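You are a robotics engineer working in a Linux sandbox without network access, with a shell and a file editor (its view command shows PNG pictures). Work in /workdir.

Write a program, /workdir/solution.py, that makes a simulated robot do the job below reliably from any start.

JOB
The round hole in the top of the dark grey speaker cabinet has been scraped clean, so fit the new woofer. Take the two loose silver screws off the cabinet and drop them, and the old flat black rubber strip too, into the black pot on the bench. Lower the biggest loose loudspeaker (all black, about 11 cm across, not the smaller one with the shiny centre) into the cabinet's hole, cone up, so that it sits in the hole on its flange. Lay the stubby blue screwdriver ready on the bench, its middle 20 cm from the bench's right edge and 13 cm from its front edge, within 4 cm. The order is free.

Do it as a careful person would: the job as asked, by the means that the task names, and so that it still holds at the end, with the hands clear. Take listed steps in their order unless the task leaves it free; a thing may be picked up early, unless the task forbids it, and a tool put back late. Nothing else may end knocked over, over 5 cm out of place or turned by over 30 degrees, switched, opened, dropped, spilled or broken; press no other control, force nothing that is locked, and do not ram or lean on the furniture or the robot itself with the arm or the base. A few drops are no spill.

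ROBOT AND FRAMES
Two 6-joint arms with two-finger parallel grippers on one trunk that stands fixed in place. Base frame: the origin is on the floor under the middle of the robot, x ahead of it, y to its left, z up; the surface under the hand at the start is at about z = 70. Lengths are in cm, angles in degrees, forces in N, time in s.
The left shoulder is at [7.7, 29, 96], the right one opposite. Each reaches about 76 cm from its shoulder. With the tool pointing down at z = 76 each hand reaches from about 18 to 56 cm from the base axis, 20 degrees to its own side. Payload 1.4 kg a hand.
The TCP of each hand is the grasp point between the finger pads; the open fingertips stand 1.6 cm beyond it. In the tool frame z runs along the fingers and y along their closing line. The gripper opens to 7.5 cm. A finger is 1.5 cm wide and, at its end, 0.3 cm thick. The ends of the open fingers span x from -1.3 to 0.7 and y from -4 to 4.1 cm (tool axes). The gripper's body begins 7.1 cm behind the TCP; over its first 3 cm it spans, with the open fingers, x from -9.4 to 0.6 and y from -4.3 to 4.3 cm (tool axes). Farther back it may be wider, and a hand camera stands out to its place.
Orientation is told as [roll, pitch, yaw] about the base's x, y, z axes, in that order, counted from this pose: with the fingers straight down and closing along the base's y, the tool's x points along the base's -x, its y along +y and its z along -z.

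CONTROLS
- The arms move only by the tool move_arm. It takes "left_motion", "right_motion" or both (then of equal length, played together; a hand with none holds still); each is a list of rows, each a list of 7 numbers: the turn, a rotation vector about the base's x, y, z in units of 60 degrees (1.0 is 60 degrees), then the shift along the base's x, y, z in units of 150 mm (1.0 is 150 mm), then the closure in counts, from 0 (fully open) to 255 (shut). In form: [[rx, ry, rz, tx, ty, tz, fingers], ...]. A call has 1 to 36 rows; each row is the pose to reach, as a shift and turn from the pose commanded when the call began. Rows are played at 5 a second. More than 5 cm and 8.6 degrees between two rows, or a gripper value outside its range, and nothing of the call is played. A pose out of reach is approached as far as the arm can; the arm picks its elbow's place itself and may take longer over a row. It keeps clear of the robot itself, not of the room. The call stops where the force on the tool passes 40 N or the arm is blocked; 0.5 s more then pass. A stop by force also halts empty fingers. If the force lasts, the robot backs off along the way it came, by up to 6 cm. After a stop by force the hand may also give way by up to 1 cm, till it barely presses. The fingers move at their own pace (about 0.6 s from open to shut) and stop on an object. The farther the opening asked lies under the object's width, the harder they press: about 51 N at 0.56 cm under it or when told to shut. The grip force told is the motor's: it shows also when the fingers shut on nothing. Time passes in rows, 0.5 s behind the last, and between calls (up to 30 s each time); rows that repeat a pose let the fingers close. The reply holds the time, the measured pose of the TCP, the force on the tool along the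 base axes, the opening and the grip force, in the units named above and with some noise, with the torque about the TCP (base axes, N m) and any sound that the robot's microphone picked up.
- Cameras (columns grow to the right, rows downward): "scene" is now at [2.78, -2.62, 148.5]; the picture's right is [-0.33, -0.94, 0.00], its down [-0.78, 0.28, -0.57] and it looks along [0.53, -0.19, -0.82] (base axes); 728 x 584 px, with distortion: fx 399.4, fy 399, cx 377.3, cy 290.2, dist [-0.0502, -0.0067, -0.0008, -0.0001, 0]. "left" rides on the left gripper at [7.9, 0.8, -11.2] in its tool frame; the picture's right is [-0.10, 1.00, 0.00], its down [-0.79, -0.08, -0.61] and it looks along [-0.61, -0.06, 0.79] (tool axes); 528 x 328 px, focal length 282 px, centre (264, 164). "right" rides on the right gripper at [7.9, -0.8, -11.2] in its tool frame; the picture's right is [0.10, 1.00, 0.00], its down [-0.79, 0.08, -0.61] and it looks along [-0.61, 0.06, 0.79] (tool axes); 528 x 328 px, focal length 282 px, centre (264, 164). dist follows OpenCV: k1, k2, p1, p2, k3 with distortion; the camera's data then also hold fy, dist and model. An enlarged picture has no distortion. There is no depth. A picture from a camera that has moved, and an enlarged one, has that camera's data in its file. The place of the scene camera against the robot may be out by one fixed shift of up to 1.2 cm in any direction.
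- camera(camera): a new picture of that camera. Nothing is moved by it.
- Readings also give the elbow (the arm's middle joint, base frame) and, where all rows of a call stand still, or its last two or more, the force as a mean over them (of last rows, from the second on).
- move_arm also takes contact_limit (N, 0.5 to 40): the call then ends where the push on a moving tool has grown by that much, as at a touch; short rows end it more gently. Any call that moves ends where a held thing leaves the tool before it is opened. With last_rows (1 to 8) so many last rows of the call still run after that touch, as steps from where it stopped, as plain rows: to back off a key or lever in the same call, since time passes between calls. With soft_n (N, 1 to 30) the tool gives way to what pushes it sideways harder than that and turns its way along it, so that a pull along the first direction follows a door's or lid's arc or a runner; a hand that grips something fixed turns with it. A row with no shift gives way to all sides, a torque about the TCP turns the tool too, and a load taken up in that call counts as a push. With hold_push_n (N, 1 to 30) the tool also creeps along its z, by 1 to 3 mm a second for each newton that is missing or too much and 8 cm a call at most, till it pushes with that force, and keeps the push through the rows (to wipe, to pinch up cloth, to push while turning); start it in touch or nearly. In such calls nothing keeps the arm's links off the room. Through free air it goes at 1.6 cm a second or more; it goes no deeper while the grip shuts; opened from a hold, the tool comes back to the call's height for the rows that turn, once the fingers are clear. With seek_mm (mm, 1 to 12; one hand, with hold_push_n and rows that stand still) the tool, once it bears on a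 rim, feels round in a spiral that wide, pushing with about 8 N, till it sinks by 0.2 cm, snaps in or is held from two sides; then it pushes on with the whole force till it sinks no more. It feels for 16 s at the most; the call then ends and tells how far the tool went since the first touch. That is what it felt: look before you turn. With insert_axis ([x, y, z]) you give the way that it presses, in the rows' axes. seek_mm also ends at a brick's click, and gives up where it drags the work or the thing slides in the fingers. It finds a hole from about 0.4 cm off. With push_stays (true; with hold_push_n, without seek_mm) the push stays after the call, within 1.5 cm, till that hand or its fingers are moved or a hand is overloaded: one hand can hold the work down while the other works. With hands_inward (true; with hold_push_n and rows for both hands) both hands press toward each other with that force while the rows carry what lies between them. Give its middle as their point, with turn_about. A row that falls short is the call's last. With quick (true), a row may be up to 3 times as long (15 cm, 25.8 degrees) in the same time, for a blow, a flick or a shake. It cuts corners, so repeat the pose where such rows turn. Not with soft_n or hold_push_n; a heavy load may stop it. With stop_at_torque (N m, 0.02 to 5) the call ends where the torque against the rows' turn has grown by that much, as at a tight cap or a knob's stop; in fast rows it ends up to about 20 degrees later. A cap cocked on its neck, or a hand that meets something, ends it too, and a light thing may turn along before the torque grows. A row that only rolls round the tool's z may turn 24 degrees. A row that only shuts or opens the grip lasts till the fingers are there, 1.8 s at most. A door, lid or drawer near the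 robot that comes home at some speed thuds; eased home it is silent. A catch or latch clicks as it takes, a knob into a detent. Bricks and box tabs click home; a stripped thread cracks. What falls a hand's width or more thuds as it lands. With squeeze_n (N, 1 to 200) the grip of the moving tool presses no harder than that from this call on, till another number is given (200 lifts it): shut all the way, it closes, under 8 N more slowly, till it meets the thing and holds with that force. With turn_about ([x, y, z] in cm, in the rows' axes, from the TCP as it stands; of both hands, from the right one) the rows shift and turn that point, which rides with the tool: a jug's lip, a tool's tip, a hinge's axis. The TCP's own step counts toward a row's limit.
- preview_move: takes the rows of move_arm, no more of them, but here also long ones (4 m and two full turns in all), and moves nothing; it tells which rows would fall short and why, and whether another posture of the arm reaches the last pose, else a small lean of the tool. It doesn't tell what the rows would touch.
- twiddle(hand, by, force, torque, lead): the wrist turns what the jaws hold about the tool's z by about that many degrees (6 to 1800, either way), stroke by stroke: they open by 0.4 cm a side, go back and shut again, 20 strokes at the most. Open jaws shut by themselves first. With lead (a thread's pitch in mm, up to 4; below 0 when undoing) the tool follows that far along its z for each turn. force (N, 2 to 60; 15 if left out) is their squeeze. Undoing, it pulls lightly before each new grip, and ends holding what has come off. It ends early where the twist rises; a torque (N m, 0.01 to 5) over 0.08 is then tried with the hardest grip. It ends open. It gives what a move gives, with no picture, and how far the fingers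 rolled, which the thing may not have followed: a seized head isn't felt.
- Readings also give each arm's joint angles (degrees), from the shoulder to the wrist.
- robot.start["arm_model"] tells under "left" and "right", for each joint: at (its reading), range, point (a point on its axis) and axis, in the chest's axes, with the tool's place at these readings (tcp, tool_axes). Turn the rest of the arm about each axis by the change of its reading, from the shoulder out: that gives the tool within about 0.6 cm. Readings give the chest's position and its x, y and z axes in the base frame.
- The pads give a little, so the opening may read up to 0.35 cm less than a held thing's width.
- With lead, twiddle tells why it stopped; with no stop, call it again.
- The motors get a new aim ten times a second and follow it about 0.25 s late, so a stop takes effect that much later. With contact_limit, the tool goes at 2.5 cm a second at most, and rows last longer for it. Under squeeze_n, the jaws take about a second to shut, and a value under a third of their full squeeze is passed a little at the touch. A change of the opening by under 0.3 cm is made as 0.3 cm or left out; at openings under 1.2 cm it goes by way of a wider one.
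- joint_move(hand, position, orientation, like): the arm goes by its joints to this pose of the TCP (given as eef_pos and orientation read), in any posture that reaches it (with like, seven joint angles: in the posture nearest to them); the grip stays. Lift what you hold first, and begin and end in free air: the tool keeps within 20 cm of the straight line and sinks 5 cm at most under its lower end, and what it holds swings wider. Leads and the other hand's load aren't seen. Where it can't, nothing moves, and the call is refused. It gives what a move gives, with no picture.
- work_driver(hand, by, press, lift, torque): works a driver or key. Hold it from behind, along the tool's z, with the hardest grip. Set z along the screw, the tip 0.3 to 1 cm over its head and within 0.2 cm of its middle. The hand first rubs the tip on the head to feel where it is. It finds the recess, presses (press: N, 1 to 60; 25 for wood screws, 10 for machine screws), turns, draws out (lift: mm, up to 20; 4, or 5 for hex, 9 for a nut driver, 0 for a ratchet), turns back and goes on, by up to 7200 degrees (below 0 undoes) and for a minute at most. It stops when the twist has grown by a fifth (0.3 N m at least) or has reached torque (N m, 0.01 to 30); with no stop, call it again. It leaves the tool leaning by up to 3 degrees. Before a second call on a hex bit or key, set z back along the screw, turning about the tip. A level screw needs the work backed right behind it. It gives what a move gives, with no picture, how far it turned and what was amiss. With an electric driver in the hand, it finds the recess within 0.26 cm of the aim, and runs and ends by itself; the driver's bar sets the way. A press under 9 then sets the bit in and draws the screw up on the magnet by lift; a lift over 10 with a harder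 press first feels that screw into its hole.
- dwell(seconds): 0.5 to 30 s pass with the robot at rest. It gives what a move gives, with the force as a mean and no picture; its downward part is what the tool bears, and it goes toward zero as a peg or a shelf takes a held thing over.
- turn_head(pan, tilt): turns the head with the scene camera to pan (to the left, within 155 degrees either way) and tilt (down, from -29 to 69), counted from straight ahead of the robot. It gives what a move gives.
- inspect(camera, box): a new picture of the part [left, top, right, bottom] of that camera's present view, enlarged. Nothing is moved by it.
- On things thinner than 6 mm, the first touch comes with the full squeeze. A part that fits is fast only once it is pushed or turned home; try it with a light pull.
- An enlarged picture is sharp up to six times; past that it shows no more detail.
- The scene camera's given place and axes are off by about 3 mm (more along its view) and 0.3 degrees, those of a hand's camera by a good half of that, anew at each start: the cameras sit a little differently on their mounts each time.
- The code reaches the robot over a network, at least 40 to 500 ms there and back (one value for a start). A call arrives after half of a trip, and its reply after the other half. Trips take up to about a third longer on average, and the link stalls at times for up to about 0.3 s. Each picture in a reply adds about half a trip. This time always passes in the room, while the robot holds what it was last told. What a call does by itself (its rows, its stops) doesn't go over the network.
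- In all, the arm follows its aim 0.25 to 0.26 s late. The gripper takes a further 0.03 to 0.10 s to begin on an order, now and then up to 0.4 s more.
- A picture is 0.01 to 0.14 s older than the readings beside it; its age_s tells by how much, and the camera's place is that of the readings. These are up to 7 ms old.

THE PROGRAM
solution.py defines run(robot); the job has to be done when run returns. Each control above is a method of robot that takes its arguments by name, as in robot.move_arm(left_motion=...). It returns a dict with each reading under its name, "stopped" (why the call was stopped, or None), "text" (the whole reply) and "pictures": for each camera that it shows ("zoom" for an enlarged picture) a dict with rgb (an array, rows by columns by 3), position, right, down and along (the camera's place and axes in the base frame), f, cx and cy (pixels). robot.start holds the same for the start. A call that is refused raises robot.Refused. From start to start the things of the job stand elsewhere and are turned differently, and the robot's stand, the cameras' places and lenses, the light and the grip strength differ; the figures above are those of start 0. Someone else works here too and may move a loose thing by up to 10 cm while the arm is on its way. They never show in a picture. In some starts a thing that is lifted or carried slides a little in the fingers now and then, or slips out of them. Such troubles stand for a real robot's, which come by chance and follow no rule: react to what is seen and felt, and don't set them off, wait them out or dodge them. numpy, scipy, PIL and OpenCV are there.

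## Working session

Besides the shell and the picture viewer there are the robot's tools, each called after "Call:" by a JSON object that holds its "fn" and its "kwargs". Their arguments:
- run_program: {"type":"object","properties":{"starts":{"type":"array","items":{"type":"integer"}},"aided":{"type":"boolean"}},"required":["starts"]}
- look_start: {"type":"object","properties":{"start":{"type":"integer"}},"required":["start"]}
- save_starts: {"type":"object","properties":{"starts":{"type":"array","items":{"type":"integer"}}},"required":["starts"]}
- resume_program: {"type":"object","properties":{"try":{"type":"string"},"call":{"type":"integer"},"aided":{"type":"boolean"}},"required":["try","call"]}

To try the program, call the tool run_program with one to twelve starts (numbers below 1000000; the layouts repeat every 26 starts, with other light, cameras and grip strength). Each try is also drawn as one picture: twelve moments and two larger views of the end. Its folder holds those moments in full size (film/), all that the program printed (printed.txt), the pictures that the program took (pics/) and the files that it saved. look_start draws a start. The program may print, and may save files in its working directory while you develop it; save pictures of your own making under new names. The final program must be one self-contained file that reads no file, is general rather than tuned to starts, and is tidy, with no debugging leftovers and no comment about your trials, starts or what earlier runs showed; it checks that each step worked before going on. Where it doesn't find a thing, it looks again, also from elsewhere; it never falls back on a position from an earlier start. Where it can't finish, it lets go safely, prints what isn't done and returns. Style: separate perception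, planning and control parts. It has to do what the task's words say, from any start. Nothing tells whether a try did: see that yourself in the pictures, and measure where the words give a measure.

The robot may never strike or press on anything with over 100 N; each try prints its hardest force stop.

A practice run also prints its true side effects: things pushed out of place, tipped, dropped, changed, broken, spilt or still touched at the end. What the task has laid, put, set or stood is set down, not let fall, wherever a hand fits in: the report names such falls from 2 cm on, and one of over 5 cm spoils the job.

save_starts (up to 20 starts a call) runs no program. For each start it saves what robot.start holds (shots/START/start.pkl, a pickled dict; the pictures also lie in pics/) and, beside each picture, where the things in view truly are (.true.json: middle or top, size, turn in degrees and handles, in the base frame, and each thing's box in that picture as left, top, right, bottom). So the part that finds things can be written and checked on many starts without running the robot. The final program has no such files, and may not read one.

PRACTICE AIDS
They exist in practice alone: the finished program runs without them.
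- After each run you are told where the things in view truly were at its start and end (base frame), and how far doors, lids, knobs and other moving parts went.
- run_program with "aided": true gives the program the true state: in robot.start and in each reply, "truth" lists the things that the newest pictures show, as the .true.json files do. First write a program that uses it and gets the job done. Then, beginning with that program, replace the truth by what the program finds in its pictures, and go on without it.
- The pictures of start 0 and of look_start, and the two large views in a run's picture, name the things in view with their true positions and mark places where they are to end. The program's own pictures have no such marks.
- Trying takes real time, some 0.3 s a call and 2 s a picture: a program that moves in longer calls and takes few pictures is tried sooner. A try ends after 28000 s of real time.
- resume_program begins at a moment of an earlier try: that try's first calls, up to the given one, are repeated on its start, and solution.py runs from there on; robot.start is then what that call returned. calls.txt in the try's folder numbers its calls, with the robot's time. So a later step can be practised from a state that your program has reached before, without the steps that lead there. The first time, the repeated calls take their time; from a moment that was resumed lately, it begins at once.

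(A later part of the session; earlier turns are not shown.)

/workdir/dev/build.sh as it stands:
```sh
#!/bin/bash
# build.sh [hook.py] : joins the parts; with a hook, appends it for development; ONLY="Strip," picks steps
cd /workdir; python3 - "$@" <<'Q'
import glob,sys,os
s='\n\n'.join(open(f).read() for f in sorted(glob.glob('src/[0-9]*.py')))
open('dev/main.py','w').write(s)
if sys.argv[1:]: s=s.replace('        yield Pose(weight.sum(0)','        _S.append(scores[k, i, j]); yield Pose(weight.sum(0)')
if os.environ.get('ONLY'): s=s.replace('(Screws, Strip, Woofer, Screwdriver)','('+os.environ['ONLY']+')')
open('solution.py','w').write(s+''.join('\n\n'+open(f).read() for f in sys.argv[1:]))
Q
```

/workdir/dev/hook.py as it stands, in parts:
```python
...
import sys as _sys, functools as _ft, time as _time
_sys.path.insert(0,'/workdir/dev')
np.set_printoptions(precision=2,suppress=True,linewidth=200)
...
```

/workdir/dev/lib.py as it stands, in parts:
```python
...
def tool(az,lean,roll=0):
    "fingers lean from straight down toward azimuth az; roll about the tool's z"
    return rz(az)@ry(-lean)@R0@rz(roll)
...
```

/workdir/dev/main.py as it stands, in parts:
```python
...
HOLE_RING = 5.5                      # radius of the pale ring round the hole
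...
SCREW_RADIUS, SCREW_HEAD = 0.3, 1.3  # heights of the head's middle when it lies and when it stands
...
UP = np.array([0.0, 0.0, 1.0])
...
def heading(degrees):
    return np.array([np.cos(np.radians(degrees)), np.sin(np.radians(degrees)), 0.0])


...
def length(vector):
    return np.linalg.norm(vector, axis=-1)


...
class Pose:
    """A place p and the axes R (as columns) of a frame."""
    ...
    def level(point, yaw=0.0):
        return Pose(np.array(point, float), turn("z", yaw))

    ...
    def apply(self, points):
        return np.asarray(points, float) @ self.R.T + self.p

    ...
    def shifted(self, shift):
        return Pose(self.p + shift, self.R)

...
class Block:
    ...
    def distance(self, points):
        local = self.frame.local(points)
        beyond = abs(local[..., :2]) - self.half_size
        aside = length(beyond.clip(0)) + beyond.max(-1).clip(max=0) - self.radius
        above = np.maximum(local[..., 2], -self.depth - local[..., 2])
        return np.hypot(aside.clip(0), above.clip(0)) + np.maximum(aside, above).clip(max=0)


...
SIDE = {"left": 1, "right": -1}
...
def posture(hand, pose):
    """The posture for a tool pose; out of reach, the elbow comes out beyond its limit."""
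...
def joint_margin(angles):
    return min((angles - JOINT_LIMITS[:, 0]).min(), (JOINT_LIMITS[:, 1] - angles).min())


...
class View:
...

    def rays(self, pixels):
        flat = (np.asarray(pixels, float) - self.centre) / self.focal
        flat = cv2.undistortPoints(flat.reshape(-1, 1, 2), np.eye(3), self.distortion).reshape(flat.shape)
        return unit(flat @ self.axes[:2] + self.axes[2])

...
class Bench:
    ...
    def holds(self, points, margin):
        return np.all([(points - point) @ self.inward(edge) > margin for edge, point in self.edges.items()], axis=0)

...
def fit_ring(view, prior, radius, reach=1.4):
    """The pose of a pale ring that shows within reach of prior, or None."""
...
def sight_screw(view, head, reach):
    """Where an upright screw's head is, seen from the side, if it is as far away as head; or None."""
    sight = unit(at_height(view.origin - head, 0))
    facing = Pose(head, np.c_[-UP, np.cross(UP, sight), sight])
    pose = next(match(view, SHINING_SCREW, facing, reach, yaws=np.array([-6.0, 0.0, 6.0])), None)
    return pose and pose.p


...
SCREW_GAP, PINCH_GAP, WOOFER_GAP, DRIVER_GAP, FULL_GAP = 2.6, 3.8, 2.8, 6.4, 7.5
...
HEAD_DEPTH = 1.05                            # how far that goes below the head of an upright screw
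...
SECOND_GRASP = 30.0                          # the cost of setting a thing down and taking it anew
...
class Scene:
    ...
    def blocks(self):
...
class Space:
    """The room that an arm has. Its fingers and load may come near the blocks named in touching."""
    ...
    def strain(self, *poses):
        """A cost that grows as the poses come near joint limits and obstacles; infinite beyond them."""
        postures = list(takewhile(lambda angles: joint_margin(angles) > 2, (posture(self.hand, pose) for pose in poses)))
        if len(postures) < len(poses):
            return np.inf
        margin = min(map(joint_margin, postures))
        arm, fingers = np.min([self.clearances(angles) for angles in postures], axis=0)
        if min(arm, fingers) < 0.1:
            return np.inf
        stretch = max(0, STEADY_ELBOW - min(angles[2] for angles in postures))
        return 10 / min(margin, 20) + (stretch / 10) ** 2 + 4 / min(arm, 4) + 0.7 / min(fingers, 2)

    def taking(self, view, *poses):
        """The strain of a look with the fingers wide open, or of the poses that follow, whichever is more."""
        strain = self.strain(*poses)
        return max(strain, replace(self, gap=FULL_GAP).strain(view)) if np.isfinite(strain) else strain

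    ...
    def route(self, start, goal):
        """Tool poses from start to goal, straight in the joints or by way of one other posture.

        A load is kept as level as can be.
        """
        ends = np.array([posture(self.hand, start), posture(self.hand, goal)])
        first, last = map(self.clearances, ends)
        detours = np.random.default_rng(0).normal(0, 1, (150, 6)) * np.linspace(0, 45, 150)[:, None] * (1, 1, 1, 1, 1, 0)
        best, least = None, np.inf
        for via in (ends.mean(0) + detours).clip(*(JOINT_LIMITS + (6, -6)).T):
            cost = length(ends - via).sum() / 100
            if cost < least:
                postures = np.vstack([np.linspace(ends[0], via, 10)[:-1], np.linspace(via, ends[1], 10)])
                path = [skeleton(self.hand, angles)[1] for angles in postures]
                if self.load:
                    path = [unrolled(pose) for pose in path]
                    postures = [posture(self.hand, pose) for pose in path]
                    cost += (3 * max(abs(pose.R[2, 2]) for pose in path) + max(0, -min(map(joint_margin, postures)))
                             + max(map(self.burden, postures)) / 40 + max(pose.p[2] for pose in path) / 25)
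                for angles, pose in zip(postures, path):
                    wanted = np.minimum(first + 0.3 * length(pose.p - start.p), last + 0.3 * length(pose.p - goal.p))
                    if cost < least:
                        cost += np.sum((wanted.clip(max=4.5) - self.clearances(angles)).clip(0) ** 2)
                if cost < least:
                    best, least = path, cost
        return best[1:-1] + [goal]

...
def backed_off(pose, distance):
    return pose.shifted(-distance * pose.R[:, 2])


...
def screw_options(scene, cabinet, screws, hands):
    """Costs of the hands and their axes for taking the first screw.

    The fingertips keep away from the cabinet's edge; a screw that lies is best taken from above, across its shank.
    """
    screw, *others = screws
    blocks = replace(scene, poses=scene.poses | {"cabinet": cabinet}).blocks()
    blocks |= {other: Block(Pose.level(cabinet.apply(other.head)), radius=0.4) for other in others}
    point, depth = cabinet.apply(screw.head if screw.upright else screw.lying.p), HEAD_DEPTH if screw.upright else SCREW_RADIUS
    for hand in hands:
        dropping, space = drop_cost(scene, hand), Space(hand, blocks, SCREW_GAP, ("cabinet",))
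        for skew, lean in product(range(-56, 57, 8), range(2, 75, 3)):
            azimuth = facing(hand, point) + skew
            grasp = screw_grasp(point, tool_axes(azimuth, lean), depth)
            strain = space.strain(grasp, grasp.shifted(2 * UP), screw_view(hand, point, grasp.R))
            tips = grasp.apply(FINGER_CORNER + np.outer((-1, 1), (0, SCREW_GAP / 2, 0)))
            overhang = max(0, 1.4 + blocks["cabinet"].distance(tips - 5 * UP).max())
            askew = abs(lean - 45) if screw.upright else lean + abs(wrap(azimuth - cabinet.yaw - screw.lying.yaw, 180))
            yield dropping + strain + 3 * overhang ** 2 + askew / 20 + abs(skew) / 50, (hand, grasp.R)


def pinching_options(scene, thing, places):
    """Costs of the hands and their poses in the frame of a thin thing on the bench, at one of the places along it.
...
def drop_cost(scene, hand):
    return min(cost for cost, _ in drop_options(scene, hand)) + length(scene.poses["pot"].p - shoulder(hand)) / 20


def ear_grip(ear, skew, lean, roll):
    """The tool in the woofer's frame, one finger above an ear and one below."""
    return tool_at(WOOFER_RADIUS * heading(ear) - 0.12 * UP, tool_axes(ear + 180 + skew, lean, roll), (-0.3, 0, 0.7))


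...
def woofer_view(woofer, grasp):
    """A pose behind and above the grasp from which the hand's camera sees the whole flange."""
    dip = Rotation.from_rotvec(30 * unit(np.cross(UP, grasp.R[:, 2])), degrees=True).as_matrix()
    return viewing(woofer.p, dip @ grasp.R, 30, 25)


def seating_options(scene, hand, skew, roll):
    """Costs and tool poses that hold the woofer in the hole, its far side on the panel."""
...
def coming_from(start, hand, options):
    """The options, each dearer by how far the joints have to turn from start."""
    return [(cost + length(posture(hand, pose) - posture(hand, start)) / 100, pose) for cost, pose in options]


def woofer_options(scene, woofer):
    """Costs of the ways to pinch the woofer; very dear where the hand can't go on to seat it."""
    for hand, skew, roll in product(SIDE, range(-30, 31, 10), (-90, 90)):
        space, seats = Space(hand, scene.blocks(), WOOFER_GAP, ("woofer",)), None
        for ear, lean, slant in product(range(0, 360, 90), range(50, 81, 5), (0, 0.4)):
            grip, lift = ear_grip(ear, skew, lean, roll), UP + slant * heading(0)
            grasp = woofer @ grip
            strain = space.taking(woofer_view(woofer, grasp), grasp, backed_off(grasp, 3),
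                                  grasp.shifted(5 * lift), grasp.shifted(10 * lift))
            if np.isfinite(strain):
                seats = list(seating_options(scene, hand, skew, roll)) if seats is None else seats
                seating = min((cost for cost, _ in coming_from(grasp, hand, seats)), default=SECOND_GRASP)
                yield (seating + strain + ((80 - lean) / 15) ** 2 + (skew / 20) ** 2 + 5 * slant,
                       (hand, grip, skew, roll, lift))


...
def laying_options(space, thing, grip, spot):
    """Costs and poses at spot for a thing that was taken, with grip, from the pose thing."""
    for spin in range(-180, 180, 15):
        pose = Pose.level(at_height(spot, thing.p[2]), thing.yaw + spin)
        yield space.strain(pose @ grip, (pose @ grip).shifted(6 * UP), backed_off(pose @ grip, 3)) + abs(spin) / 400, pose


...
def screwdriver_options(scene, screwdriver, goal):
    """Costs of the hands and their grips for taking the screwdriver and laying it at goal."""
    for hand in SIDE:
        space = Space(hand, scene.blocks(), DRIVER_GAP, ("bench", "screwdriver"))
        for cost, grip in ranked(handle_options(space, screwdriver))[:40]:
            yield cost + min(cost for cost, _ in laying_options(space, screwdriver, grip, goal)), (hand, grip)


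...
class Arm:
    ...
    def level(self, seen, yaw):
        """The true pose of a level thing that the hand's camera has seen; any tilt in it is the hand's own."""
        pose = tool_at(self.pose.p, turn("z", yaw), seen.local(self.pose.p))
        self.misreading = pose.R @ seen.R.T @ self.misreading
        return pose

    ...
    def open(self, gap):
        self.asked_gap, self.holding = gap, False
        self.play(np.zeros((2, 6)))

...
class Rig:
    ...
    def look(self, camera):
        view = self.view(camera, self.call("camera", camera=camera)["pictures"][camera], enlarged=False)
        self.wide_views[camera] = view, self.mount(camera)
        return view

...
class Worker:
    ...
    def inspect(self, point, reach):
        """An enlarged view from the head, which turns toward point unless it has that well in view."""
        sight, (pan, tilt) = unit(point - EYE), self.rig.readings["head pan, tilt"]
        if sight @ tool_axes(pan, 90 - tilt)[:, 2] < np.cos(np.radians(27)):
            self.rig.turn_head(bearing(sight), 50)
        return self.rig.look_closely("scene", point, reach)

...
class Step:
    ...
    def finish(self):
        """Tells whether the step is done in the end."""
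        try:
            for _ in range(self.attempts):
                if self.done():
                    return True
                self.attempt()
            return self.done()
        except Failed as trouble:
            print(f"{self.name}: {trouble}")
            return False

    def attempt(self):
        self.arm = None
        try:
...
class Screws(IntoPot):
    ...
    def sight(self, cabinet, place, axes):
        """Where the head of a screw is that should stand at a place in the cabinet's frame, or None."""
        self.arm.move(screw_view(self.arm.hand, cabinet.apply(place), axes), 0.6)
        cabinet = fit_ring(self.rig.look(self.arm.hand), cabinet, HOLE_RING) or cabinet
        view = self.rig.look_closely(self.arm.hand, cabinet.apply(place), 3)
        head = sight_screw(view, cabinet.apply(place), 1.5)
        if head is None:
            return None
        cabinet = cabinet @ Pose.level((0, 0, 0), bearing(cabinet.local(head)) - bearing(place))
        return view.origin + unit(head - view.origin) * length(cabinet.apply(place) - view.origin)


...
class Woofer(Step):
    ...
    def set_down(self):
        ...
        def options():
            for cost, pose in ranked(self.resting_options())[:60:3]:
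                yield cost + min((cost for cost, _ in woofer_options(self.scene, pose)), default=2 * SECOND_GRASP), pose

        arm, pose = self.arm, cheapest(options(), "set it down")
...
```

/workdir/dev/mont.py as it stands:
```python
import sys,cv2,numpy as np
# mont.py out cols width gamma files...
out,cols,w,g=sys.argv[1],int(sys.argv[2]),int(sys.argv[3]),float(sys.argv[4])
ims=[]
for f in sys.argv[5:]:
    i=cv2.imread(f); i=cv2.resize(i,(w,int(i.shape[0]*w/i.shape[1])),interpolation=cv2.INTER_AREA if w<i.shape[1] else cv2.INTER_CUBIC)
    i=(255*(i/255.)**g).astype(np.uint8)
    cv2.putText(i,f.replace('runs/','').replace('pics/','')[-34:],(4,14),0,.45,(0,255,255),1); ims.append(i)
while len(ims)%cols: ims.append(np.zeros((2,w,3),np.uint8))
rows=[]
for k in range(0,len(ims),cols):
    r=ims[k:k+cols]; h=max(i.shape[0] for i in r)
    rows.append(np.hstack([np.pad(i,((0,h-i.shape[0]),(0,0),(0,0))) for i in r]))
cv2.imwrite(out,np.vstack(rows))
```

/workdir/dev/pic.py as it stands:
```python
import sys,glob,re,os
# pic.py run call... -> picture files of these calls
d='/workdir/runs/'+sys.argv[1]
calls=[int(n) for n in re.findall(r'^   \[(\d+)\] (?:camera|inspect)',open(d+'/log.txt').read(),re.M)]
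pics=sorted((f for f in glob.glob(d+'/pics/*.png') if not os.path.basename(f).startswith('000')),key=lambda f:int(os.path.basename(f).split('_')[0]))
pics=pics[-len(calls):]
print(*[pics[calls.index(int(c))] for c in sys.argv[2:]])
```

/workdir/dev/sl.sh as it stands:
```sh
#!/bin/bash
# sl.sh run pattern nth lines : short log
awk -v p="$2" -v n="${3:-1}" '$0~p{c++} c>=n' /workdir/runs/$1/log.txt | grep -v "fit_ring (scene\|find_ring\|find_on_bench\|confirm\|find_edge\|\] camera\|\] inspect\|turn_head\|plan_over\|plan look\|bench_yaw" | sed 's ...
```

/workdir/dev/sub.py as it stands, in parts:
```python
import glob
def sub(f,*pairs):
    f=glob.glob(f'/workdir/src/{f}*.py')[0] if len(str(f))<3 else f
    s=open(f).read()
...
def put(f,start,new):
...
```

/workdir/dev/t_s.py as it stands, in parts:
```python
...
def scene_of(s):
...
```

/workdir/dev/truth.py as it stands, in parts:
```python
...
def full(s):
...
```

```bash
cd /workdir && bash dev/sl.sh 046_start175 "Strip.take" 1 32 125 | grep -v "fit_woofer\|TRUE"; echo; bash dev/sl.sh 042_start149 "Strip.take" 3 52 125 | grep "plan\| T\b\|squeeze"; echo;  bash dev/sl.sh 046_start210 "Screws.take" 1 60 125 | grep -m1 -B14 -A8 "fingers shut"
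```

```text
## Strip.take
 plan reach it (8.81 (left <[0.28 -0. 1.58] y-0 t170.0>))
 [77] l 2r [0. 0. 0.] -> [15.22 52.06 104.94] az68/23 F [1.5, 0.4, 0.9] gap 7.49 
 [78] l 24r [16.48 -29.75 -26.55] -> [31.85 22.13 78.63] az-9/9 F [0.8, 1.3, 1.6] gap 7.49 
 [80] l 2r [0. 0. 0.] -> [31.76 22.09 78.52] az-9/9 F [-1.4, 1.2, 1.0] gap 3.79 
 [81] l 11r [6.07 -1.09 -5.09] -> [37.45 21.03 73.47] az-9/10 F [-2.6, 0.8, 1.6] gap 3.79 
 [82] l 3r [0.36 -0.01 0.49] -> [37.78 21.07 73.63] az-10/10 F [0.9, -0.6, -0.8] gap 3.79 
 [83] l 14r [0. 0. 0.] -> [38.81 21. 72.69] az-7/12 F [-4.4, 0.8, 8.4] gap 3.79 T
 [84] l 2r [0. 0. 0.] -> [38.78 20.96 72.55] az-8/12 F [-3.0, 0.1, 6.0] gap 1.8 
 [85] l 14r [0. 0. 0.] -> [39.13 20.96 72.43] az-8/13 F [-4.5, 1.4, 9.5] gap 1.8 T
 [86] l 5r [0. 0. 0.] -> [39.03 21.03 72.15] az-7/12 F [-2.0, 0.2, 6.1] gap 0.02 squeeze_n
 !! Strip.take the fingers shut to 0.02 cm
## Step.let_go
 [87] l 2r [0. 0. 0.] -> [39.06 21.22 72.15] az-5/12 F [-0.2, -0.2, 5.6] gap 1.01 
 [88] l 8r [0.19 -0.05 5.16] -> [37.87 21.3 75.74] az-6/10 F [0.5, -0.2, -1.9] gap 1.01 
 [89] l 4r [0.84 -0.04 0.99] -> [38.62 21.12 76.73] az-8/11 F [-0.9, -0.2, -2.9] gap 1.01 
## Strip.done
 [90] l 26r [-23.7 30.82 27.33] -> [15.52 51.73 104.39] az68/22 F [0.5, 0.6, -1.7] gap 1.01 
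## Strip.take
 plan reach it (8.25 (left <[0.28 -0. 1.58] y-0 t170.0>))
 [96] l 2r [0. 0. 0.] -> [15.45 51.75 104.52] az67/23 F [1.2, 1.0, -0.1] gap 7.49 
 [97] l 24r [16.29 -29.44 -26.09] -> [31.89 22.38 78.8] az-7/10 F [1.3, 1.7, 1.5] gap 7.49 
 [99] l 2r [0. 0. 0.] -> [31.75 22.48 78.67] az-6/10 F [-0.2, 0.5, 0.5] gap 3.7 
 [100] l 11r [6.24 -1.42 -4.88] -> [37.71 20.96 73.93] az-7/10 F [-3.5, 0.6, 1.0] gap 3.7 
 [101] l 14r [0. 0. 0.] -> [38.73 20.79 71.95] az-7/12 F [-4.8, 0.1, 6.3] gap 3.7 T
 [102] l 2r [0. 0. 0.] -> [38.77 20.57 71.89] az-10/12 F [-0.2, -1.1, 5.8] gap 1.78 
 [103] l 14r [0. 0. 0.] -> [38.77 20.59 71.85] az-10/12 F [-1.4, 1.1, 9.5] gap 1.78 T
 [104] l 5r [0. 0. 0.] -> [38.75 20.43 71.79] az-13/12 F [-1.5, -0.6, 9.3] gap 1.22 squeeze_n
 [105] l 9r [0.21 -0.06 6.69] -> [37.7 20.88 76.62] az-11/10 F [-0.3, -0.5, -2.2] gap 1.22 

 plan reach it (9.95 (left <[0. -0. 1.6] y-0 t180.0>))
 [99] l 14r [0. 0. 0.] -> [35.16 12. 73.49] az142/1 F [-3.9, 2.6, 7.6] gap 3.78 T
 [101] l 14r [0. 0. 0.] -> [35.29 11.91 71.79] az160/0 F [-4.1, 1.7, 8.5] gap 1.76 T
 [102] l 5r [0. 0. 0.] -> [35.32 11.88 71.81] az146/0 F [-1.8, 1.5, 7.6] gap 0.0 squeeze_n
 plan reach it (11.02 (left <[-0.24 -0.14 1.58] y30 t170.0>))
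 [117] l 14r [0. 0. 0.] -> [35.67 12.06 71.66] az-170/10 F [-4.5, 2.0, 6.6] gap 3.78 T
 [119] l 14r [0. 0. 0.] -> [35.63 12.18 71.57] az-171/11 F [-2.1, 1.8, 9.2] gap 1.76 T
 [120] l 5r [0. 0. 0.] -> [35.59 11.9 71.74] az-168/11 F [-1.5, 0.1, 10.1] gap 0.0 squeeze_n
 plan reach it (9.16 (left <[0.28 -0. 1.58] y-0 t170.0>))
 [135] l 14r [0. 0. 0.] -> [35.61 12.27 72.37] az-16/10 F [-2.0, 3.3, 5.1] gap 3.68 T
 [137] l 14r [0. 0. 0.] -> [35.64 12.05 71.88] az-19/10 F [-4.3, 2.7, 8.5] gap 1.76 T
 [138] l 5r [0. 0. 0.] -> [35.64 11.93 71.88] az-22/10 F [0.7, -0.1, 8.7] gap 1.19 squeeze_n
 plan reach the pot (2.03 az-7/50)

 [38] r 2r [0. 0. 0.] -> [15.26 -52.15 104.57] az-69/23 F [-0.1, -0.9, 1.0] gap 2.65 
 [39] r 17r [27.43 16.24 -4.02] -> [42.49 -35.77 100.7] az-71/24 F [-5.2, -1.2, -3.5] gap 2.65 
 fit_ring (right <[43.69 -46.62 87.1] y-9 t0.0> 5.50) -> <[42.66 -47.47 86.65] y-9 t2.0>
 plan reach it (8.20 (right az-72/53))
 [41] r 18r [1.6 -1.85 -7.89] -> [44.25 -37.54 93.23] az-71/53 F [-1.0, -0.6, 1.9] gap 2.65 
 fit_ring (right <[42.34 -47.85 86.97] y-9 t0.0> 5.50) -> <[43.16 -49.7 86.17] y-9 t1.0>
 sight_screw (right [46.07 -42.93 87.35] 1.50) -> [46.39 -42.8 87.63]
 [44] r 9r [2.03 -4.82 -3.54] -> [46.36 -42.36 89.76] az-71/53 F [1.4, 1.5, 1.3] gap 2.65 
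 [45] r 3r [0.13 -0.07 0.52] -> [46.34 -42.32 89.71] az-72/53 F [0.4, 0.3, 0.4] gap 2.65 
 [46] r 3r [0.01 -0.08 0.41] -> [46.21 -42.34 89.69] az-72/53 F [-0.2, 0.6, -1.8] gap 2.65 
 [47] r 3r [0.06 -0.07 0.18] -> [46.19 -42.5 89.72] az-72/53 F [-4.2, 0.5, -1.4] gap 2.65 
 [48] r 3r [0.1 0.13 0.16] -> [46.43 -42.45 90.03] az-72/53 F [3.7, -0.3, -1.6] gap 2.65 
 [49] r 9r [-0.4 0. -3.02] -> [46.46 -42.49 88.09] az-72/53 F [1.0, 1.4, 4.1] gap 2.65 
 [50] r 5r [0. 0. 0.] -> [46.2 -42.67 88.16] az-72/54 F [-1.7, -0.1, 1.8] gap 0.0 squeeze_n
 !! Screws.take the fingers shut to 0.0 cm
## Step.let_go
 [51] r 2r [0. 0. 0.] -> [46.52 -42.57 88.18] az-72/54 F [0.9, 0.5, 2.3] gap 1.0 
 [52] r 8r [0.16 -0.01 6.08] -> [46.03 -42.44 92.75] az-72/53 F [0.3, -0.6, -2.5] gap 1.0 
## Screws.done
 [53] r 19r [-31.09 -9.4 11.28] -> [15.32 -51.89 104.45] az-67/22 F [0.8, 1.3, -2.3] gap 1.0 
 TRUE old screw [44.6, -41.3, 87.1] 89.0 80
 TRUE subwoofer cabinet [44.9, -48.1, 80.8] -99.0 0
 fit_woofer (scene <[29.02 -21.98 74.8] y0 t0.0> 0.30) -> <[29.13 -22.01 74.76] y24 t0.1>
```

```bash
cd /workdir && cat > dev/ringfit.py <<'E'
import sys,re,glob; import numpy as np
np.set_printoptions(precision=2,suppress=True)
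for d in sorted(sum((glob.glob('/workdir/runs/'+a) for a in sys.argv[1:]),[])):
    L=open(d+'/log.txt').read(); out=[]
    for az,a,b,g in re.findall(r'az(-?\d+)/\d+ F.*\n.*camera.*\n(?: +TRUE.*\n)* +fit_ring \(\w+ <\[(.*?)\].*-> (.*)\n.*inspect.*\n(?: +TRUE.*\n)* +sight_screw(?:.*\n)+?.*gap (\S+) .*squeeze',L):
        u=np.array([np.cos(np.radians(int(az))),np.sin(np.radians(int(az))),0])
        out.append((None if 'None' in b else round((np.array(b.split('[')[1].split(']')[0].split(),float)-np.array(a.split(),float))@u,2).item(),g))
    print(d[-3:],out,end=' | ')
E
python3 dev/ringfit.py "045*" "046*"; python3 dev/mont.py /tmp/m.png 2 640 0.8 $(python3 dev/pic.py 046_start210 40 42)
```

```text
152 [(0.35, '0.55'), (0.33, '0.55')] | 154 [(-0.23, '0.55'), (-0.18, '0.55')] | 157 [(0.66, '0.55'), (0.39, '0.55')] | 158 [(None, '0.56'), (-0.11, '0.87')] | 166 [(0.44, '0.49'), (0.44, '0.53')] | 168 [(0.2, '0.54'), (0.03, '0.56')] | 170 [(-0.1, '0.54'), (0.55, '0.49')] | 171 [(0.38, '0.51'), (0.51, '0.55')] | 172 [(0.31, '0.53'), (-0.01, '0.59')] | 173 [(0.02, '0.59'), (0.61, '0.55')] | 174 [(0.0, '0.55'), (0.28, '0.54')] | 175 [(0.0, '0.55'), (0.16, '0.58')] | 176 [(-0.1, '0.52'), (-0.19, '0.56')] | 177 [(-0.15, '0.53'), (-0.34, '0.53')] | 184 [(None, '0.55'), (1.33, '0.52')] | 210 [(None, '0.54'), (2.02, '0.0')] | 
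```

View /tmp/m.png

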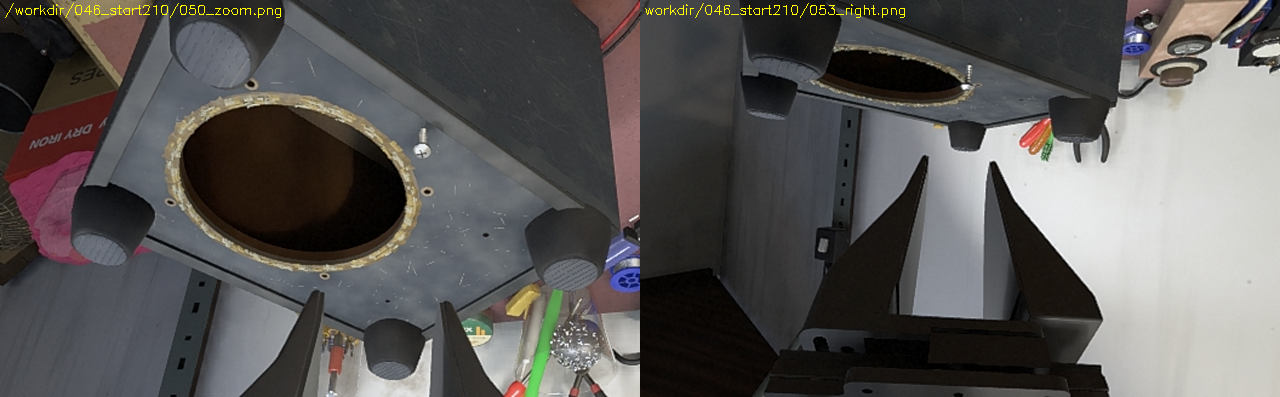

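```bash
cd /workdir && cat > /tmp/e.py <<'E'
import sys; sys.path.insert(0,'/workdir/dev')
from sub import *
sub('6',('''        cabinet = fit_ring(self.rig.look(self.arm.hand), cabinet, HOLE_RING) or cabinet
''','''        seen = fit_ring(self.rig.look(self.arm.hand), cabinet, HOLE_RING)
        if seen and length(seen.p - cabinet.p) < 1:
            cabinet = seen
'''))
put('3','def woofer_options','''
def woofer_options(scene, woofer, skews=range(-60, 61, 10)):
    """Costs of the ways to pinch the woofer; very dear where the hand can't go on to seat it."""
    for hand, skew, roll in product(SIDE, skews, (-90, 90)):
        space, seats = Space(hand, scene.blocks(), WOOFER_GAP, ("woofer",)), None
        for ear, lean, slant in product(range(0, 360, 90), range(40, 81, 5), (0, 0.4)):
            grip, lift = ear_grip(ear, skew, lean, roll), UP + slant * heading(0)
            grasp = woofer @ grip
            strain = space.taking(woofer_view(woofer, grasp), grasp, backed_off(grasp, 3),
                                  grasp.shifted(5 * lift), grasp.shifted(10 * lift))
            if np.isfinite(strain):
                seats = list(seating_options(scene, hand, skew, roll)) if seats is None else seats
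                seating = min((cost for cost, _ in coming_from(grasp, hand, seats)), default=SECOND_GRASP)
                yield (seating + strain + ((80 - lean) / 15) ** 2 + (skew / 20) ** 2 + 5 * slant,
                       (hand, grip, skew, roll, lift))
''')
sub('6',('''                yield cost + min((cost for cost, _ in woofer_options(self.scene, pose)), default=2 * SECOND_GRASP), pose
''','''                ways = woofer_options(self.scene, pose, skews=(-20, 0, 20))
                yield cost + min((cost for cost, _ in ways), default=2 * SECOND_GRASP), pose
'''))
put('2','    def rays','@@@'); sub('2',('@@@\n\n',''))
E
python3 /tmp/e.py && bash dev/build.sh dev/hook.py && cat > dev/t_mv.py <<'E'
import os,sys; os.environ['OMP_NUM_THREADS']='1'; sys.path.insert(0,'/workdir/dev')
from t_s import *
from multiprocessing import Pool
b=lambda o:min(o,key=lambda x:x[0],default=(np.inf,'-'))
def moved(s,name):
    F,sc=scene_of(s%26); r=np.random.default_rng(s); P=sc.poses.pop(name); rad={'woofer':6.7,'strip':1,'screwdriver':2,'pot':5.5}[name]
    B=[v for k,v in sc.blocks().items() if k in('pot','woofer','screwdriver','cabinet','back of the bench')]
    for _ in range(200):
        Q=Pose.level(P.p+r.uniform(4,10)*heading(r.uniform(0,360)),P.yaw+r.uniform(-20,20))
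        pts=Q.apply([(0,0,0)] if rad>5 else [(-3.5,0,0),(3.5,0,0)]); pts[:,2]=71
        if sc.bench.holds(pts,rad).all() and min(x.distance(pts).min() for x in B)>rad+.5 and (name=='strip' or length((Q.p-sc.poses['strip'].p)[:2])>rad+3): break
    sc.poses[name]=Q; return F,sc,Q
def f(a):
    s,name=a
    if not full(s%26)['pot']: return ''
    F,sc,Q=moved(s,name)
    if name=='woofer':
        c,w=b(woofer_options(sc,Q)); x=f'{180-w[1].tilt:.0f}/{w[2]}' if len(w)>1 else ''
    elif name=='strip': c,w=b(pinching_options(sc,Q,(-2,0,2))); x=''
    elif name=='pot': c,w,x=min(drop_cost(sc,h) for h in SIDE),'-',''
    else:
        del sc.poses['woofer']; c,w=b(screwdriver_options(sc,Q,F['goal'])); x=''
    return f'{w[0][0]}{c:.0f} {x}'+(f' s{s}{Q.p[:2]}y{Q.yaw:.0f}' if c>16 else '')
if __name__=='__main__':
    for name in sys.argv[2:]: print(name,'|'.join(Pool().map(f,[(s,name) for s in range(int(sys.argv[1]))])),flush=True)
E
time python3 dev/t_mv.py 52 strip pot screwdriver
```

```text
strip l9 |l6 |r7 |l6 |l6 |l7 |l7 |l9 |l6 |l9 |l7 |l6 |l9 |r8 |l6 |l7 |l7 |l6 |l6 |l11 |l6 |l6 ||l8 |l8 |l6 |l8 |l6 |r6 |l6 |l7 |l8 |linf  s32[31.3  4.9]y-42|l10 |l6 |l6 |l8 |l6 |l7 |l6 |l6 |l7 |l8 |l8 |l8 |l6 |l6 |l6 ||l9 |l7 |l6 
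pot -4 |-4 |-4 |-4 |-4 |-4 |-4 |-4 |-4 |-4 |-4 |-4 |-4 |-4 |-4 |-4 |-4 |-4 |-4 |-4 |-4 |-4 ||-4 |-4 |-4 |-4 |-4 |-4 |-4 |-4 |-4 |-4 |-4 |-4 |-4 |-4 |-4 |-4 |-4 |-4 |-4 |-4 |-5 |-4 |-4 |-4 |-4 ||-4 |-4 |-4 
screwdriver r4 |r4 |r21  s2[ 17.4 -33.2]y-80|r4 |r4 |r5 |r4 |r5 |r4 |r4 |r4 |r4 |r4 |r5 |r4 |r4 |r4 |r5 |r4 |r4 |r4 |r4 ||r4 |r4 |r4 |r4 |r4 |r5 |r4 |r5 |r5 |r4 |r4 |r4 |r4 |r4 |r4 |r4 |r4 |r4 |r6 |l11 |r4 |r4 |r4 |r4 |r4 ||r4 |r4 |r4 
real	2m15.727s
user	4m15.295s
sys	0m0.202s
```

```bash
cd /workdir && time python3 dev/t_mv.py 52 woofer
```

```text
woofer l8 60/20|l9 65/30|r16 40/10|l6 70/0|l9 60/20|l5 70/0|l7 70/-20|l15 40/0|l7 60/0|l12 70/-40|l8 70/20|l7 65/10|r8 60/10|l11 55/0|l8 60/20|l7 65/-20|l12 45/10|r10 70/30|l6 65/0|l8 65/-20|l7 70/-20|l10 65/40||l6 65/0|l10 70/-40|l8 55/10|l6 70/20|l6 70/10|r18 55/-20 s28[ 34.5 -28.8]y-145|l8 60/20|l10 65/30|l5 70/0|r10 70/10|l9 60/20|l6 70/0|l9 55/0|l7 65/0|l8 60/20|r6 70/10|l11 65/-30|l7 70/-20|r8 65/10|l12 50/-10|r12 70/30|l6 70/10|l6 65/-10|l6 70/-20|l6 70/-10||l7 70/10|l7 65/20|l10 60/10
real	8m32.714s
user	16m7.586s
sys	0m0.214s
```

```bash
cd /workdir && cat > dev/x7.py <<'E'
_wo=woofer_options
def woofer_options(scene,woofer,skews=(-60,-50,50,60)):
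    return _wo(scene,woofer,skews)
E
ONLY="Woofer," bash dev/build.sh dev/hook.py dev/x7.py
```

```text
(no output)
```

Call:
{"fn": "run_program", "kwargs": {"starts": [185,190,198,200], "aided": true}}

```text
start 185: the program ran to its end; ended at 92 s after 31 calls; force stops 0; side effects: none; picture: runs/047_start185/film.png
truly, at the start (base frame, cm): black rubber strip middle [35.5, 23.3, 70.1], turned -100.0 degrees; black pot top [47.4, 21.1, 70.4], turned 16.0 degrees; new four-inch woofer middle [28.2, -9.6, 72.4], turned -65.0 degrees; round woofer hole top [63.8, -3.7, 82.3], turned -54.0 degrees; stubby screwdriver middle [40.9, -13.9, 71.6], turned 98.0 degrees; repair bench top top [56.5, 39.8, 70.0], turned -90.0 degrees; low black pot middle [47.4, 21.1, 74.3], turned 16.0 degrees; iron socket switch middle [22.2, -5.0, 61.1], turned to -12.0 degrees (shut -12.0, open 12.0); pink repair ticket middle [54.0, 1.2, 70.1], its own corners [[55.1, 4.8, 70.0], [50.3, 1.2, 70.0], [52.9, -2.4, 70.0], [57.7, 1.1, 70.0]], 100% lying open; right bench drawer middle [37.5, 23.0, 59.7], slid to 0.0 (shut 0.0, open 28.0); amplifier board middle [60.6, 34.7, 76.6], turned -90.0 degrees
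truly, at the end (base frame, cm): black rubber strip middle [35.5, 23.3, 70.1], turned -100.0 degrees; black pot top [47.4, 21.1, 70.4], turned 16.0 degrees; old screw middle [65.7, 5.2, 87.6], turned -90.0 degrees; old screw middle [61.2, 3.2, 87.6], turned -90.0 degrees; new four-inch woofer middle [63.7, -4.1, 84.8], turned -122.0 degrees; stubby screwdriver middle [40.9, -13.9, 71.6], turned 98.0 degrees; repair bench top top [56.5, 39.8, 70.0], turned -90.0 degrees
truly, parts that move: iron socket switch turns from -12 (shut) to 12 (open) degrees: -12 at the start, -12 to -12 on the way, -12 at the end; right bench drawer slides from 0 (shut) to 280 (open) mm: 0 at the start, 0 to 0 on the way, 0 at the end

start 190: the program ran to its end; ended at 171 s after 63 calls; force stops 0; side effects: none; picture: runs/047_start190/film.png
truly, at the start (base frame, cm): black rubber strip middle [30.6, 18.1, 70.1], turned 1.0 degrees; new four-inch woofer middle [33.1, -2.9, 72.4], turned -45.0 degrees; stubby screwdriver middle [49.2, -13.0, 71.6], turned 25.0 degrees; repair bench top top [61.5, 39.8, 70.0], turned -90.0 degrees; low black pot middle [46.7, 29.3, 74.3], turned 10.0 degrees; iron socket switch middle [27.2, -5.0, 61.1], turned to -12.0 degrees (shut -12.0, open 12.0)
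truly, at the end (base frame, cm): black rubber strip middle [30.6, 18.1, 70.1], turned 1.0 degrees; old screw middle [70.7, 5.2, 87.6], turned -87.0 degrees; old screw middle [66.2, 3.2, 87.6], turned -90.0 degrees; new four-inch woofer middle [68.5, -3.5, 84.8], turned -41.0 degrees; stubby screwdriver middle [49.2, -13.0, 71.6], turned 25.0 degrees; repair bench top top [61.5, 39.8, 70.0], turned -90.0 degrees
truly, parts that move: iron socket switch turns from -12 (shut) to 12 (open) degrees: -12 at the start, -12 to -12 on the way, -12 at the end; right bench drawer slides from 0 (shut) to 280 (open) mm: 0 at the start, 0 to 0 on the way, 0 at the end; radio tuning knob turns from 0 (shut) to 270 (open) degrees: 0 at the start, 0 to 0 on the way, 0 at the end; radio volume knob turns from 0 (shut) to 270 (open) degrees: 0 at the start, 0 to 0 on the way, 0 at the end; radio tone knob turns from 0 (shut) to 270 (open) degrees: 0 at the start, 0 to 0 on the way, 0 at the end
woofer: the left arm was stopped: stopped in row 2 (left hand): the held thing left the tool; the commanded pose is now the measured one

start 198: the program ran to its end; ended at 111 s after 39 calls; force stops 0; side effects: none; picture: runs/047_start198/film.png
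truly, at the start (base frame, cm): black rubber strip middle [31.3, 19.2, 70.1], turned -64.0 degrees; new four-inch woofer middle [35.0, -7.1, 72.4], turned -165.0 degrees; round woofer hole top [58.8, -8.7, 82.3], turned -54.0 degrees; stubby screwdriver middle [36.3, -18.2, 71.6], turned -178.0 degrees; repair bench top top [51.5, 34.8, 70.0], turned -90.0 degrees; low black pot middle [44.4, 13.8, 74.3], turned -77.0 degrees; pink repair ticket middle [49.0, -3.8, 70.1], its own corners [[50.1, -0.2, 70.0], [45.3, -3.8, 70.0], [47.9, -7.4, 70.0], [52.7, -3.9, 70.0]], 100% lying open; subwoofer cabinet middle [60.7, -7.3, 80.8], turned -54.0 degrees; terminal tag middle [56.4, 21.8, 75.1], turned -40.0 degrees; amplifier board middle [55.6, 29.7, 76.6], turned -90.0 degrees; three-inch woofer middle [59.9, 24.4, 76.7], turned -78.0 degrees
truly, at the end (base frame, cm): black rubber strip middle [31.3, 19.2, 70.1], turned -64.0 degrees; black pot top [44.4, 13.8, 70.4], turned -77.0 degrees; old screw middle [61.3, 0.0, 87.1], turned -92.0 degrees; old screw middle [56.2, -1.8, 87.6], turned -90.0 degrees; new four-inch woofer middle [58.4, -8.5, 84.8], turned -145.0 degrees; round woofer hole top [58.8, -8.7, 82.3], turned -54.0 degrees; stubby screwdriver middle [36.3, -18.2, 71.6], turned -178.0 degrees; repair bench top top [51.5, 34.8, 70.0], turned -90.0 degrees
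truly, parts that move: radio volume knob turns from 0 (shut) to 270 (open) degrees: 0 at the start, 0 to 0 on the way, 0 at the end; radio tuning knob turns from 0 (shut) to 270 (open) degrees: 0 at the start, 0 to 0 on the way, 0 at the end; radio tone knob turns from 0 (shut) to 270 (open) degrees: 0 at the start, 0 to 0 on the way, 0 at the end

start 200: the program ran to its end; ended at 97 s after 33 calls; force stops 0; side effects: none; picture: runs/047_start200/film.png
truly, at the start (base frame, cm): black rubber strip middle [39.0, 20.6, 70.1], turned -139.0 degrees; new four-inch woofer middle [46.7, 2.2, 72.4], turned 74.0 degrees; round woofer hole top [68.8, -3.7, 82.3], turned -54.0 degrees; stubby screwdriver middle [44.5, -13.7, 71.6], turned 107.0 degrees; repair bench top top [61.5, 39.8, 70.0], turned -90.0 degrees; low black pot middle [54.8, 24.8, 74.3], turned -12.0 degrees; iron socket switch middle [27.2, -5.0, 61.1], turned to -12.0 degrees (shut -12.0, open 12.0); pink repair ticket middle [59.0, 1.2, 70.1], its own corners [[60.1, 4.8, 70.0], [55.3, 1.2, 70.0], [57.9, -2.4, 70.0], [62.7, 1.1, 70.0]], 100% lying open; right bench drawer middle [42.5, 23.0, 59.7], slid to 0.0 (shut 0.0, open 28.0)
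truly, at the end (base frame, cm): black rubber strip middle [39.0, 20.6, 70.1], turned -139.0 degrees; old screw middle [70.7, 5.2, 87.6], turned -90.0 degrees; old screw middle [66.2, 3.2, 87.6], turned -90.0 degrees; new four-inch woofer middle [68.4, -3.9, 84.8], turned 83.0 degrees; stubby screwdriver middle [44.5, -13.7, 71.6], turned 107.0 degrees; repair bench top top [61.5, 39.8, 70.0], turned -90.0 degrees
truly, parts that move: iron socket switch turns from -12 (shut) to 12 (open) degrees: -12 at the start, -12 to -12 on the way, -12 at the end; right bench drawer slides from 0 (shut) to 280 (open) mm: 0 at the start, 0 to 0 on the way, 0 at the end; work lamp switch turns from -12 (shut) to 12 (open) degrees: 12 at the start, 12 to 12 on the way, 12 at the end
```

```bash
cd /workdir && grep -h "plan reach" runs/047*/log.txt | sed 's/  */ /g'; bash dev/sl.sh 047_start190 "Woofer.take" 1 44 140
```

```text
 plan reach it (19.81 (right <[ 0.27 -6.27 0.23] y-130 t120.0> 50 90 [0. 0. 1.]))
 plan reach it (20.06 (left <[-0.57 5.74 0.37] y-130 t135.0> 50 -90 [0. 0. 1.]))
 plan reach it (14.44 (left <[-0.66 5.81 0.23] y-130 t120.0> 50 -90 [0. 0. 1.]))
 plan reach it (19.58 (left <[-0.22 6.22 0.33] y50 t130.0> 50 90 [0. 0. 1.]))
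 plan reach it (12.70 (right <[-0.7 5.84 0.12] y-130 t110.0> 50 -90 [0. 0. 1.]))
## Woofer.take
 plan reach it (20.06 (left <[-0.57 5.74 0.37] y-130 t135.0> 50 -90 [0. 0. 1.]))
 [9] l 2r [0. 0. 0.] -> [14.87 52.05 104.07] az69/22 F [0.9, 0.4, 2.5] gap 7.52 
 [10] l 35r [12.7 -56.78 -14.31] -> [27.54 -4.57 89.94] az-38/15 F [-0.9, 2.6, 0.1] gap 7.52 
 fit_woofer (left <[33.87 -3.52 74.8] y-0 t0.0> 3.00) -> <[33.18 -4.21 75.41] y0 t2.4>
 [13] l 2r [0. 0. 0.] -> [27.52 -4.61 89.95] az-37/12 F [-0.7, 2.2, 1.4] gap 2.76 
 [14] l 24r [2.84 8.03 -12.59] -> [30.79 3.01 77.56] az-39/45 F [0.2, 0.8, 1.1] gap 2.76 
 [15] l 3r [-0.01 0.11 0.45] -> [30.79 3.01 77.56] az-39/45 F [0.4, -0.9, 2.4] gap 2.76 left hand out of reach, approached as far as the arm
 [16] l 3r [-0.13 0.22 0.15] -> [30.79 3.02 77.55] az-39/45 F [1.2, 0.2, 2.5] gap 2.76 left hand out of reach, approached as far as the arm 
 [17] l 3r [-0.13 0.21 0.16] -> [30.78 3.02 77.55] az-39/45 F [0.2, 0.2, 2.0] gap 2.76 left hand out of reach, approached as far as the arm 
 [18] l 3r [-0.12 0.21 0.16] -> [30.78 3.02 77.54] az-39/45 F [0.4, -0.2, 1.6] gap 2.76 left hand out of reach, approached as far as the arm
 [19] l 8r [1.39 -1.01 -2.49] -> [32.38 1.68 75.71] az-40/46 F [-1.3, 1.9, 4.5] gap 2.76 
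 [20] l 3r [-0.02 0.12 0.31] -> [32.43 1.72 75.76] az-40/46 F [-0.4, -0.5, -2.6] gap 2.76 
 [21] l 3r [-0.1 0.2 -0.08] -> [32.35 1.79 75.75] az-40/45 F [0.1, -0.4, -1.3] gap 2.76 
 [22] l 2r [0. 0. 0.] -> [32.57 1.51 76.13] az-41/47 F [-0.3, 0.9, 0.3] gap 1.52 
 [23] l 5r [2.14 -1.82 3.51] -> [32.79 1.47 76.67] az-40/43 F [-0.6, 0.7, -0.1] gap 0.0 stopped in row 2 (left hand): the held thing left th
 !! Woofer.take the left arm was stopped: stopped in row 2 (left hand): the held thing left the tool; the commanded pose is now the measured
## Step.let_go
 [24] l 2r [0. 0. 0.] -> [32.79 1.48 76.67] az-40/43 F [0.6, 0.1, -0.7] gap 1.0 
 [25] l 10r [-2.01 1.7 6.] -> [30.72 3.26 82.42] az-40/42 F [0.9, -1.9, -3.0] gap 1.0 
## Woofer.done
 [26] l 34r [-15.75 48.82 21.82] -> [15.06 51.99 104.16] az67/22 F [0.0, 0.7, -2.5] gap 1.0 
 TRUE new four-inch woofer [34.5, -5.3, 72.4] -57.0 0
 fit_woofer (scene <[35.27 -5.99 74.8] y0 t0.0> 0.30) -> <[35.26 -5.91 74.99] y-12 t0.0>
## Woofer.take
 plan reach it (14.44 (left <[-0.66 5.81 0.23] y-130 t120.0> 50 -90 [0. 0. 1.]))
 [32] l 2r [0. 0. 0.] -> [15.09 51.97 104.23] az67/22 F [0.2, 0.2, -1.8] gap 7.52 
 [33] l 34r [11.22 -54.54 -16.36] -> [26.37 -2.57 88.51] az-51/29 F [0.9, -1.1, 1.9] gap 7.52 
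 fit_woofer (left <[35.26 -5.91 74.8] y-12 t0.0> 3.00) -> <[34.52 -6.52 75.71] y-11 t1.6>
 [35] l 2r [0. 0. 0.] -> [26.39 -2.66 88.53] az-50/28 F [0.2, 0.3, 1.9] gap 2.84 
 [36] l 25r [6.86 4.29 -11.37] -> [33.29 1.65 76.96] az-51/60 F [0.4, -0.8, 3.1] gap 2.84 
 [37] l 3r [0.19 -0.16 0.66] -> [33.14 1.66 76.98] az-52/60 F [-1.3, -1.3, -2.7] gap 2.84 
 [38] l 3r [0.16 -0.01 0.21] -> [33.33 1.6 77.34] az-52/60 F [-1.8, -1.7, -6.1] gap 2.84 
 [39] l 9r [1.35 -2.13 -2.17] -> [34.92 -0.6 75.96] az-52/60 F [-0.8, 1.5, 2.8] gap 2.84 
 [40] l 2r [0. 0. 0.] -> [34.92 -0.58 75.83] az-52/60 F [0.4, 1.0, 1.8] gap 1.44 
 [41] l 5r [1.23 -1.56 2.48] -> [36.12 -1.78 77.75] az-51/60 F [0.0, 0.6, -3.9] gap 0.64 squeeze_n
 [42] l 2r [0. 0. 0.] -> [35.96 -1.62 77.35] az-51/58 F [0.3, 2.4, -3.2] gap 1.28 
 [43] l 3r [-0.33 0.54 0.19] -> [35.5 -1.12 77.02] az-52/58 F [1.0, -1.0, -4.6] gap 1.2 
 [44] l 3r [0.2 -0.14 0.42] -> [35.44 -1.13 77.11] az-52/58 F [1.8, -1.1, -5.2] gap 1.2 
 [45] l 3r [0.2 -0.08 0.16] -> [35.52 -1.16 77.22] az-52/58 F [0.2, 0.3, -3.5] gap 1.2 
 [46] l 5r [0. 0. 0.] -> [36.41 -1.75 78.97] az-51/61 F [-0.6, 0.1, 1.0] gap 0.16 squeeze_n
 [47] l 21r [0.06 -0.04 13.39] -> [34.92 -0.02 87.71] az-50/53 F [0.5, 0.2, -8.7] gap 0.16 
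## Woofer.put
 plan seat it from this grasp (3.69 <[68.98 1.71 88.2] y-135 t92.0>)
```

```bash
cd /workdir && cat > /tmp/e.py <<'E'
import sys; sys.path.insert(0,'/workdir/dev')
from sub import *
sub('3',('''                yield (seating + strain + ((80 - lean) / 15) ** 2 + (skew / 20) ** 2 + 5 * slant,
                       (hand, grip, skew, roll, lift))
''','''                steepness = ((80 - lean) / 15) ** 2 + max(0, 50 - lean)
                yield seating + strain + steepness + (skew / 20) ** 2 + 5 * slant, (hand, grip, skew, roll, lift)
'''),
('''        postures = list(takewhile(lambda angles: joint_margin(angles) > 2, (posture(self.hand, pose) for pose in poses)))
''','''        postures = (posture(self.hand, pose) for pose in poses)
        postures = list(takewhile(lambda angles: joint_margin(angles) > 2, postures))
'''),
('''        detours = np.random.default_rng(0).normal(0, 1, (150, 6)) * np.linspace(0, 45, 150)[:, None] * (1, 1, 1, 1, 1, 0)
''','''        detours = np.random.default_rng(0).normal(0, np.outer(np.linspace(0, 45, 150), (1, 1, 1, 1, 1, 0)))
'''),
('''    point, depth = cabinet.apply(screw.head if screw.upright else screw.lying.p), HEAD_DEPTH if screw.upright else SCREW_RADIUS
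''','''    point = cabinet.apply(screw.head if screw.upright else screw.lying.p)
    depth = HEAD_DEPTH if screw.upright else SCREW_RADIUS
'''),
('''        yield space.strain(pose @ grip, (pose @ grip).shifted(6 * UP), backed_off(pose @ grip, 3)) + abs(spin) / 400, pose
''','''        tool = pose @ grip
        yield space.strain(tool, tool.shifted(6 * UP), backed_off(tool, 3)) + abs(spin) / 400, pose
'''))
sub('6',('''        except Failed as trouble:
            print(f"{self.name}: {trouble}")
            self.failures += 1
''','''        except Failed as trouble:
            if not self.arm:        # no hand can get at it as things stand
                raise
            print(f"{self.name}: {trouble}")
            self.failures += 1
'''))
E
python3 /tmp/e.py; bash dev/build.sh dev/hook.py; grep -n "TRUE.* pot\|## Worker.*\(take\|put\)" runs/046_start173/log.txt | sed 's/  */ /g' | tr '\n' ';'; echo; bash dev/sl.sh 046_start184 "Strip.take" 1 150 130 | grep -B3 -A6 "slipped" | grep -v "##\|2r"
```

```text
35:## Worker.Screws.take;59:## Worker.IntoPot.put;98:## Worker.Screws.take;121:## Worker.IntoPot.put;181:## Worker.Strip.take;194:## Worker.IntoPot.put;254:## Worker.Woofer.take;266:## Worker.Woofer.put;273: TRUE low black pot [46.1, 10.4, 74.3] 90.0 0;322:## Worker.Screwdriver.take;339:## Worker.Screwdriver.put;
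 [88] r 14r [0. 0. 0.] -> [30.86 -0.93 71.7] az-99/9 F [-2.8, -3.5, 8.9] gap 1.8 T
 [89] r 5r [0. 0. 0.] -> [30.41 -0.92 71.7] az-103/10 F [-3.0, -2.0, 7.3] gap 0.06 squeeze_n
 [90] r 9r [0.16 0.22 6.14] -> [30.8 -0.95 75.21] az-98/9 F [0.5, 3.1, -2.4] gap 0.03 
 !! Strip.take it slipped out of the fingers
 [92] r 8r [0.15 0.21 5.15] -> [31.11 -0.79 80.27] az-96/9 F [-0.4, 0.6, -1.7] gap 1.04 
 [93] r 36r [-16.17 -51.03 23.69] -> [15.41 -51.8 104.61] az-71/22 F [2.0, -0.3, 0.3] gap 1.04 
 TRUE black rubber strip [31.0, -6.7, 70.1] 88.0 0
--
 [136] l 5r [-0.07 -0.66 0.83] -> [25.91 -16.57 73.86] az-96/81 F [0.1, 3.1, -1.1] gap 0.12 squeeze_n
 [137] l 23r [5.54 0.1 13.83] -> [29.41 -16.7 82.97] az-96/79 F [0.2, -0.1, 0.1] gap 0.0 stopped in row 16 (left hand): the held t
 !! Woofer.take it slipped out of the fingers
 [139] l 9r [0.57 4.15 4.32] -> [30.08 -12.75 86.95] az-96/80 F [0.7, -2.8, -5.1] gap 0.99 
 [140] l 25r [22.87 41.23 7.68] -> [52.85 28.38 94.38] az-25/54 F [0.3, -1.3, -2.5] gap 0.99 
 [141] l 25r [-37.88 23.89 9.78] -> [15.33 52.55 104.49] az68/22 F [1.5, -0.5, -0.3] gap 0.99 
--
 [154] l 5r [-0.12 -1. 1.26] -> [27.6 -9.78 74.85] az-97/76 F [0.6, 2.0, -1.6] gap 0.12 squeeze_n
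 [155] l 21r [-0.06 0.05 13.67] -> [27.87 -10.15 82.69] az-96/75 F [0.1, 0.1, 0.3] gap 0.0 stopped in row 12 (left hand): the held
 !! Woofer.take it slipped out of the fingers
 [157] l 9r [0.36 3.98 4.71] -> [28.26 -6.42 87.1] az-96/75 F [2.1, -3.1, -3.1] gap 0.99 
```

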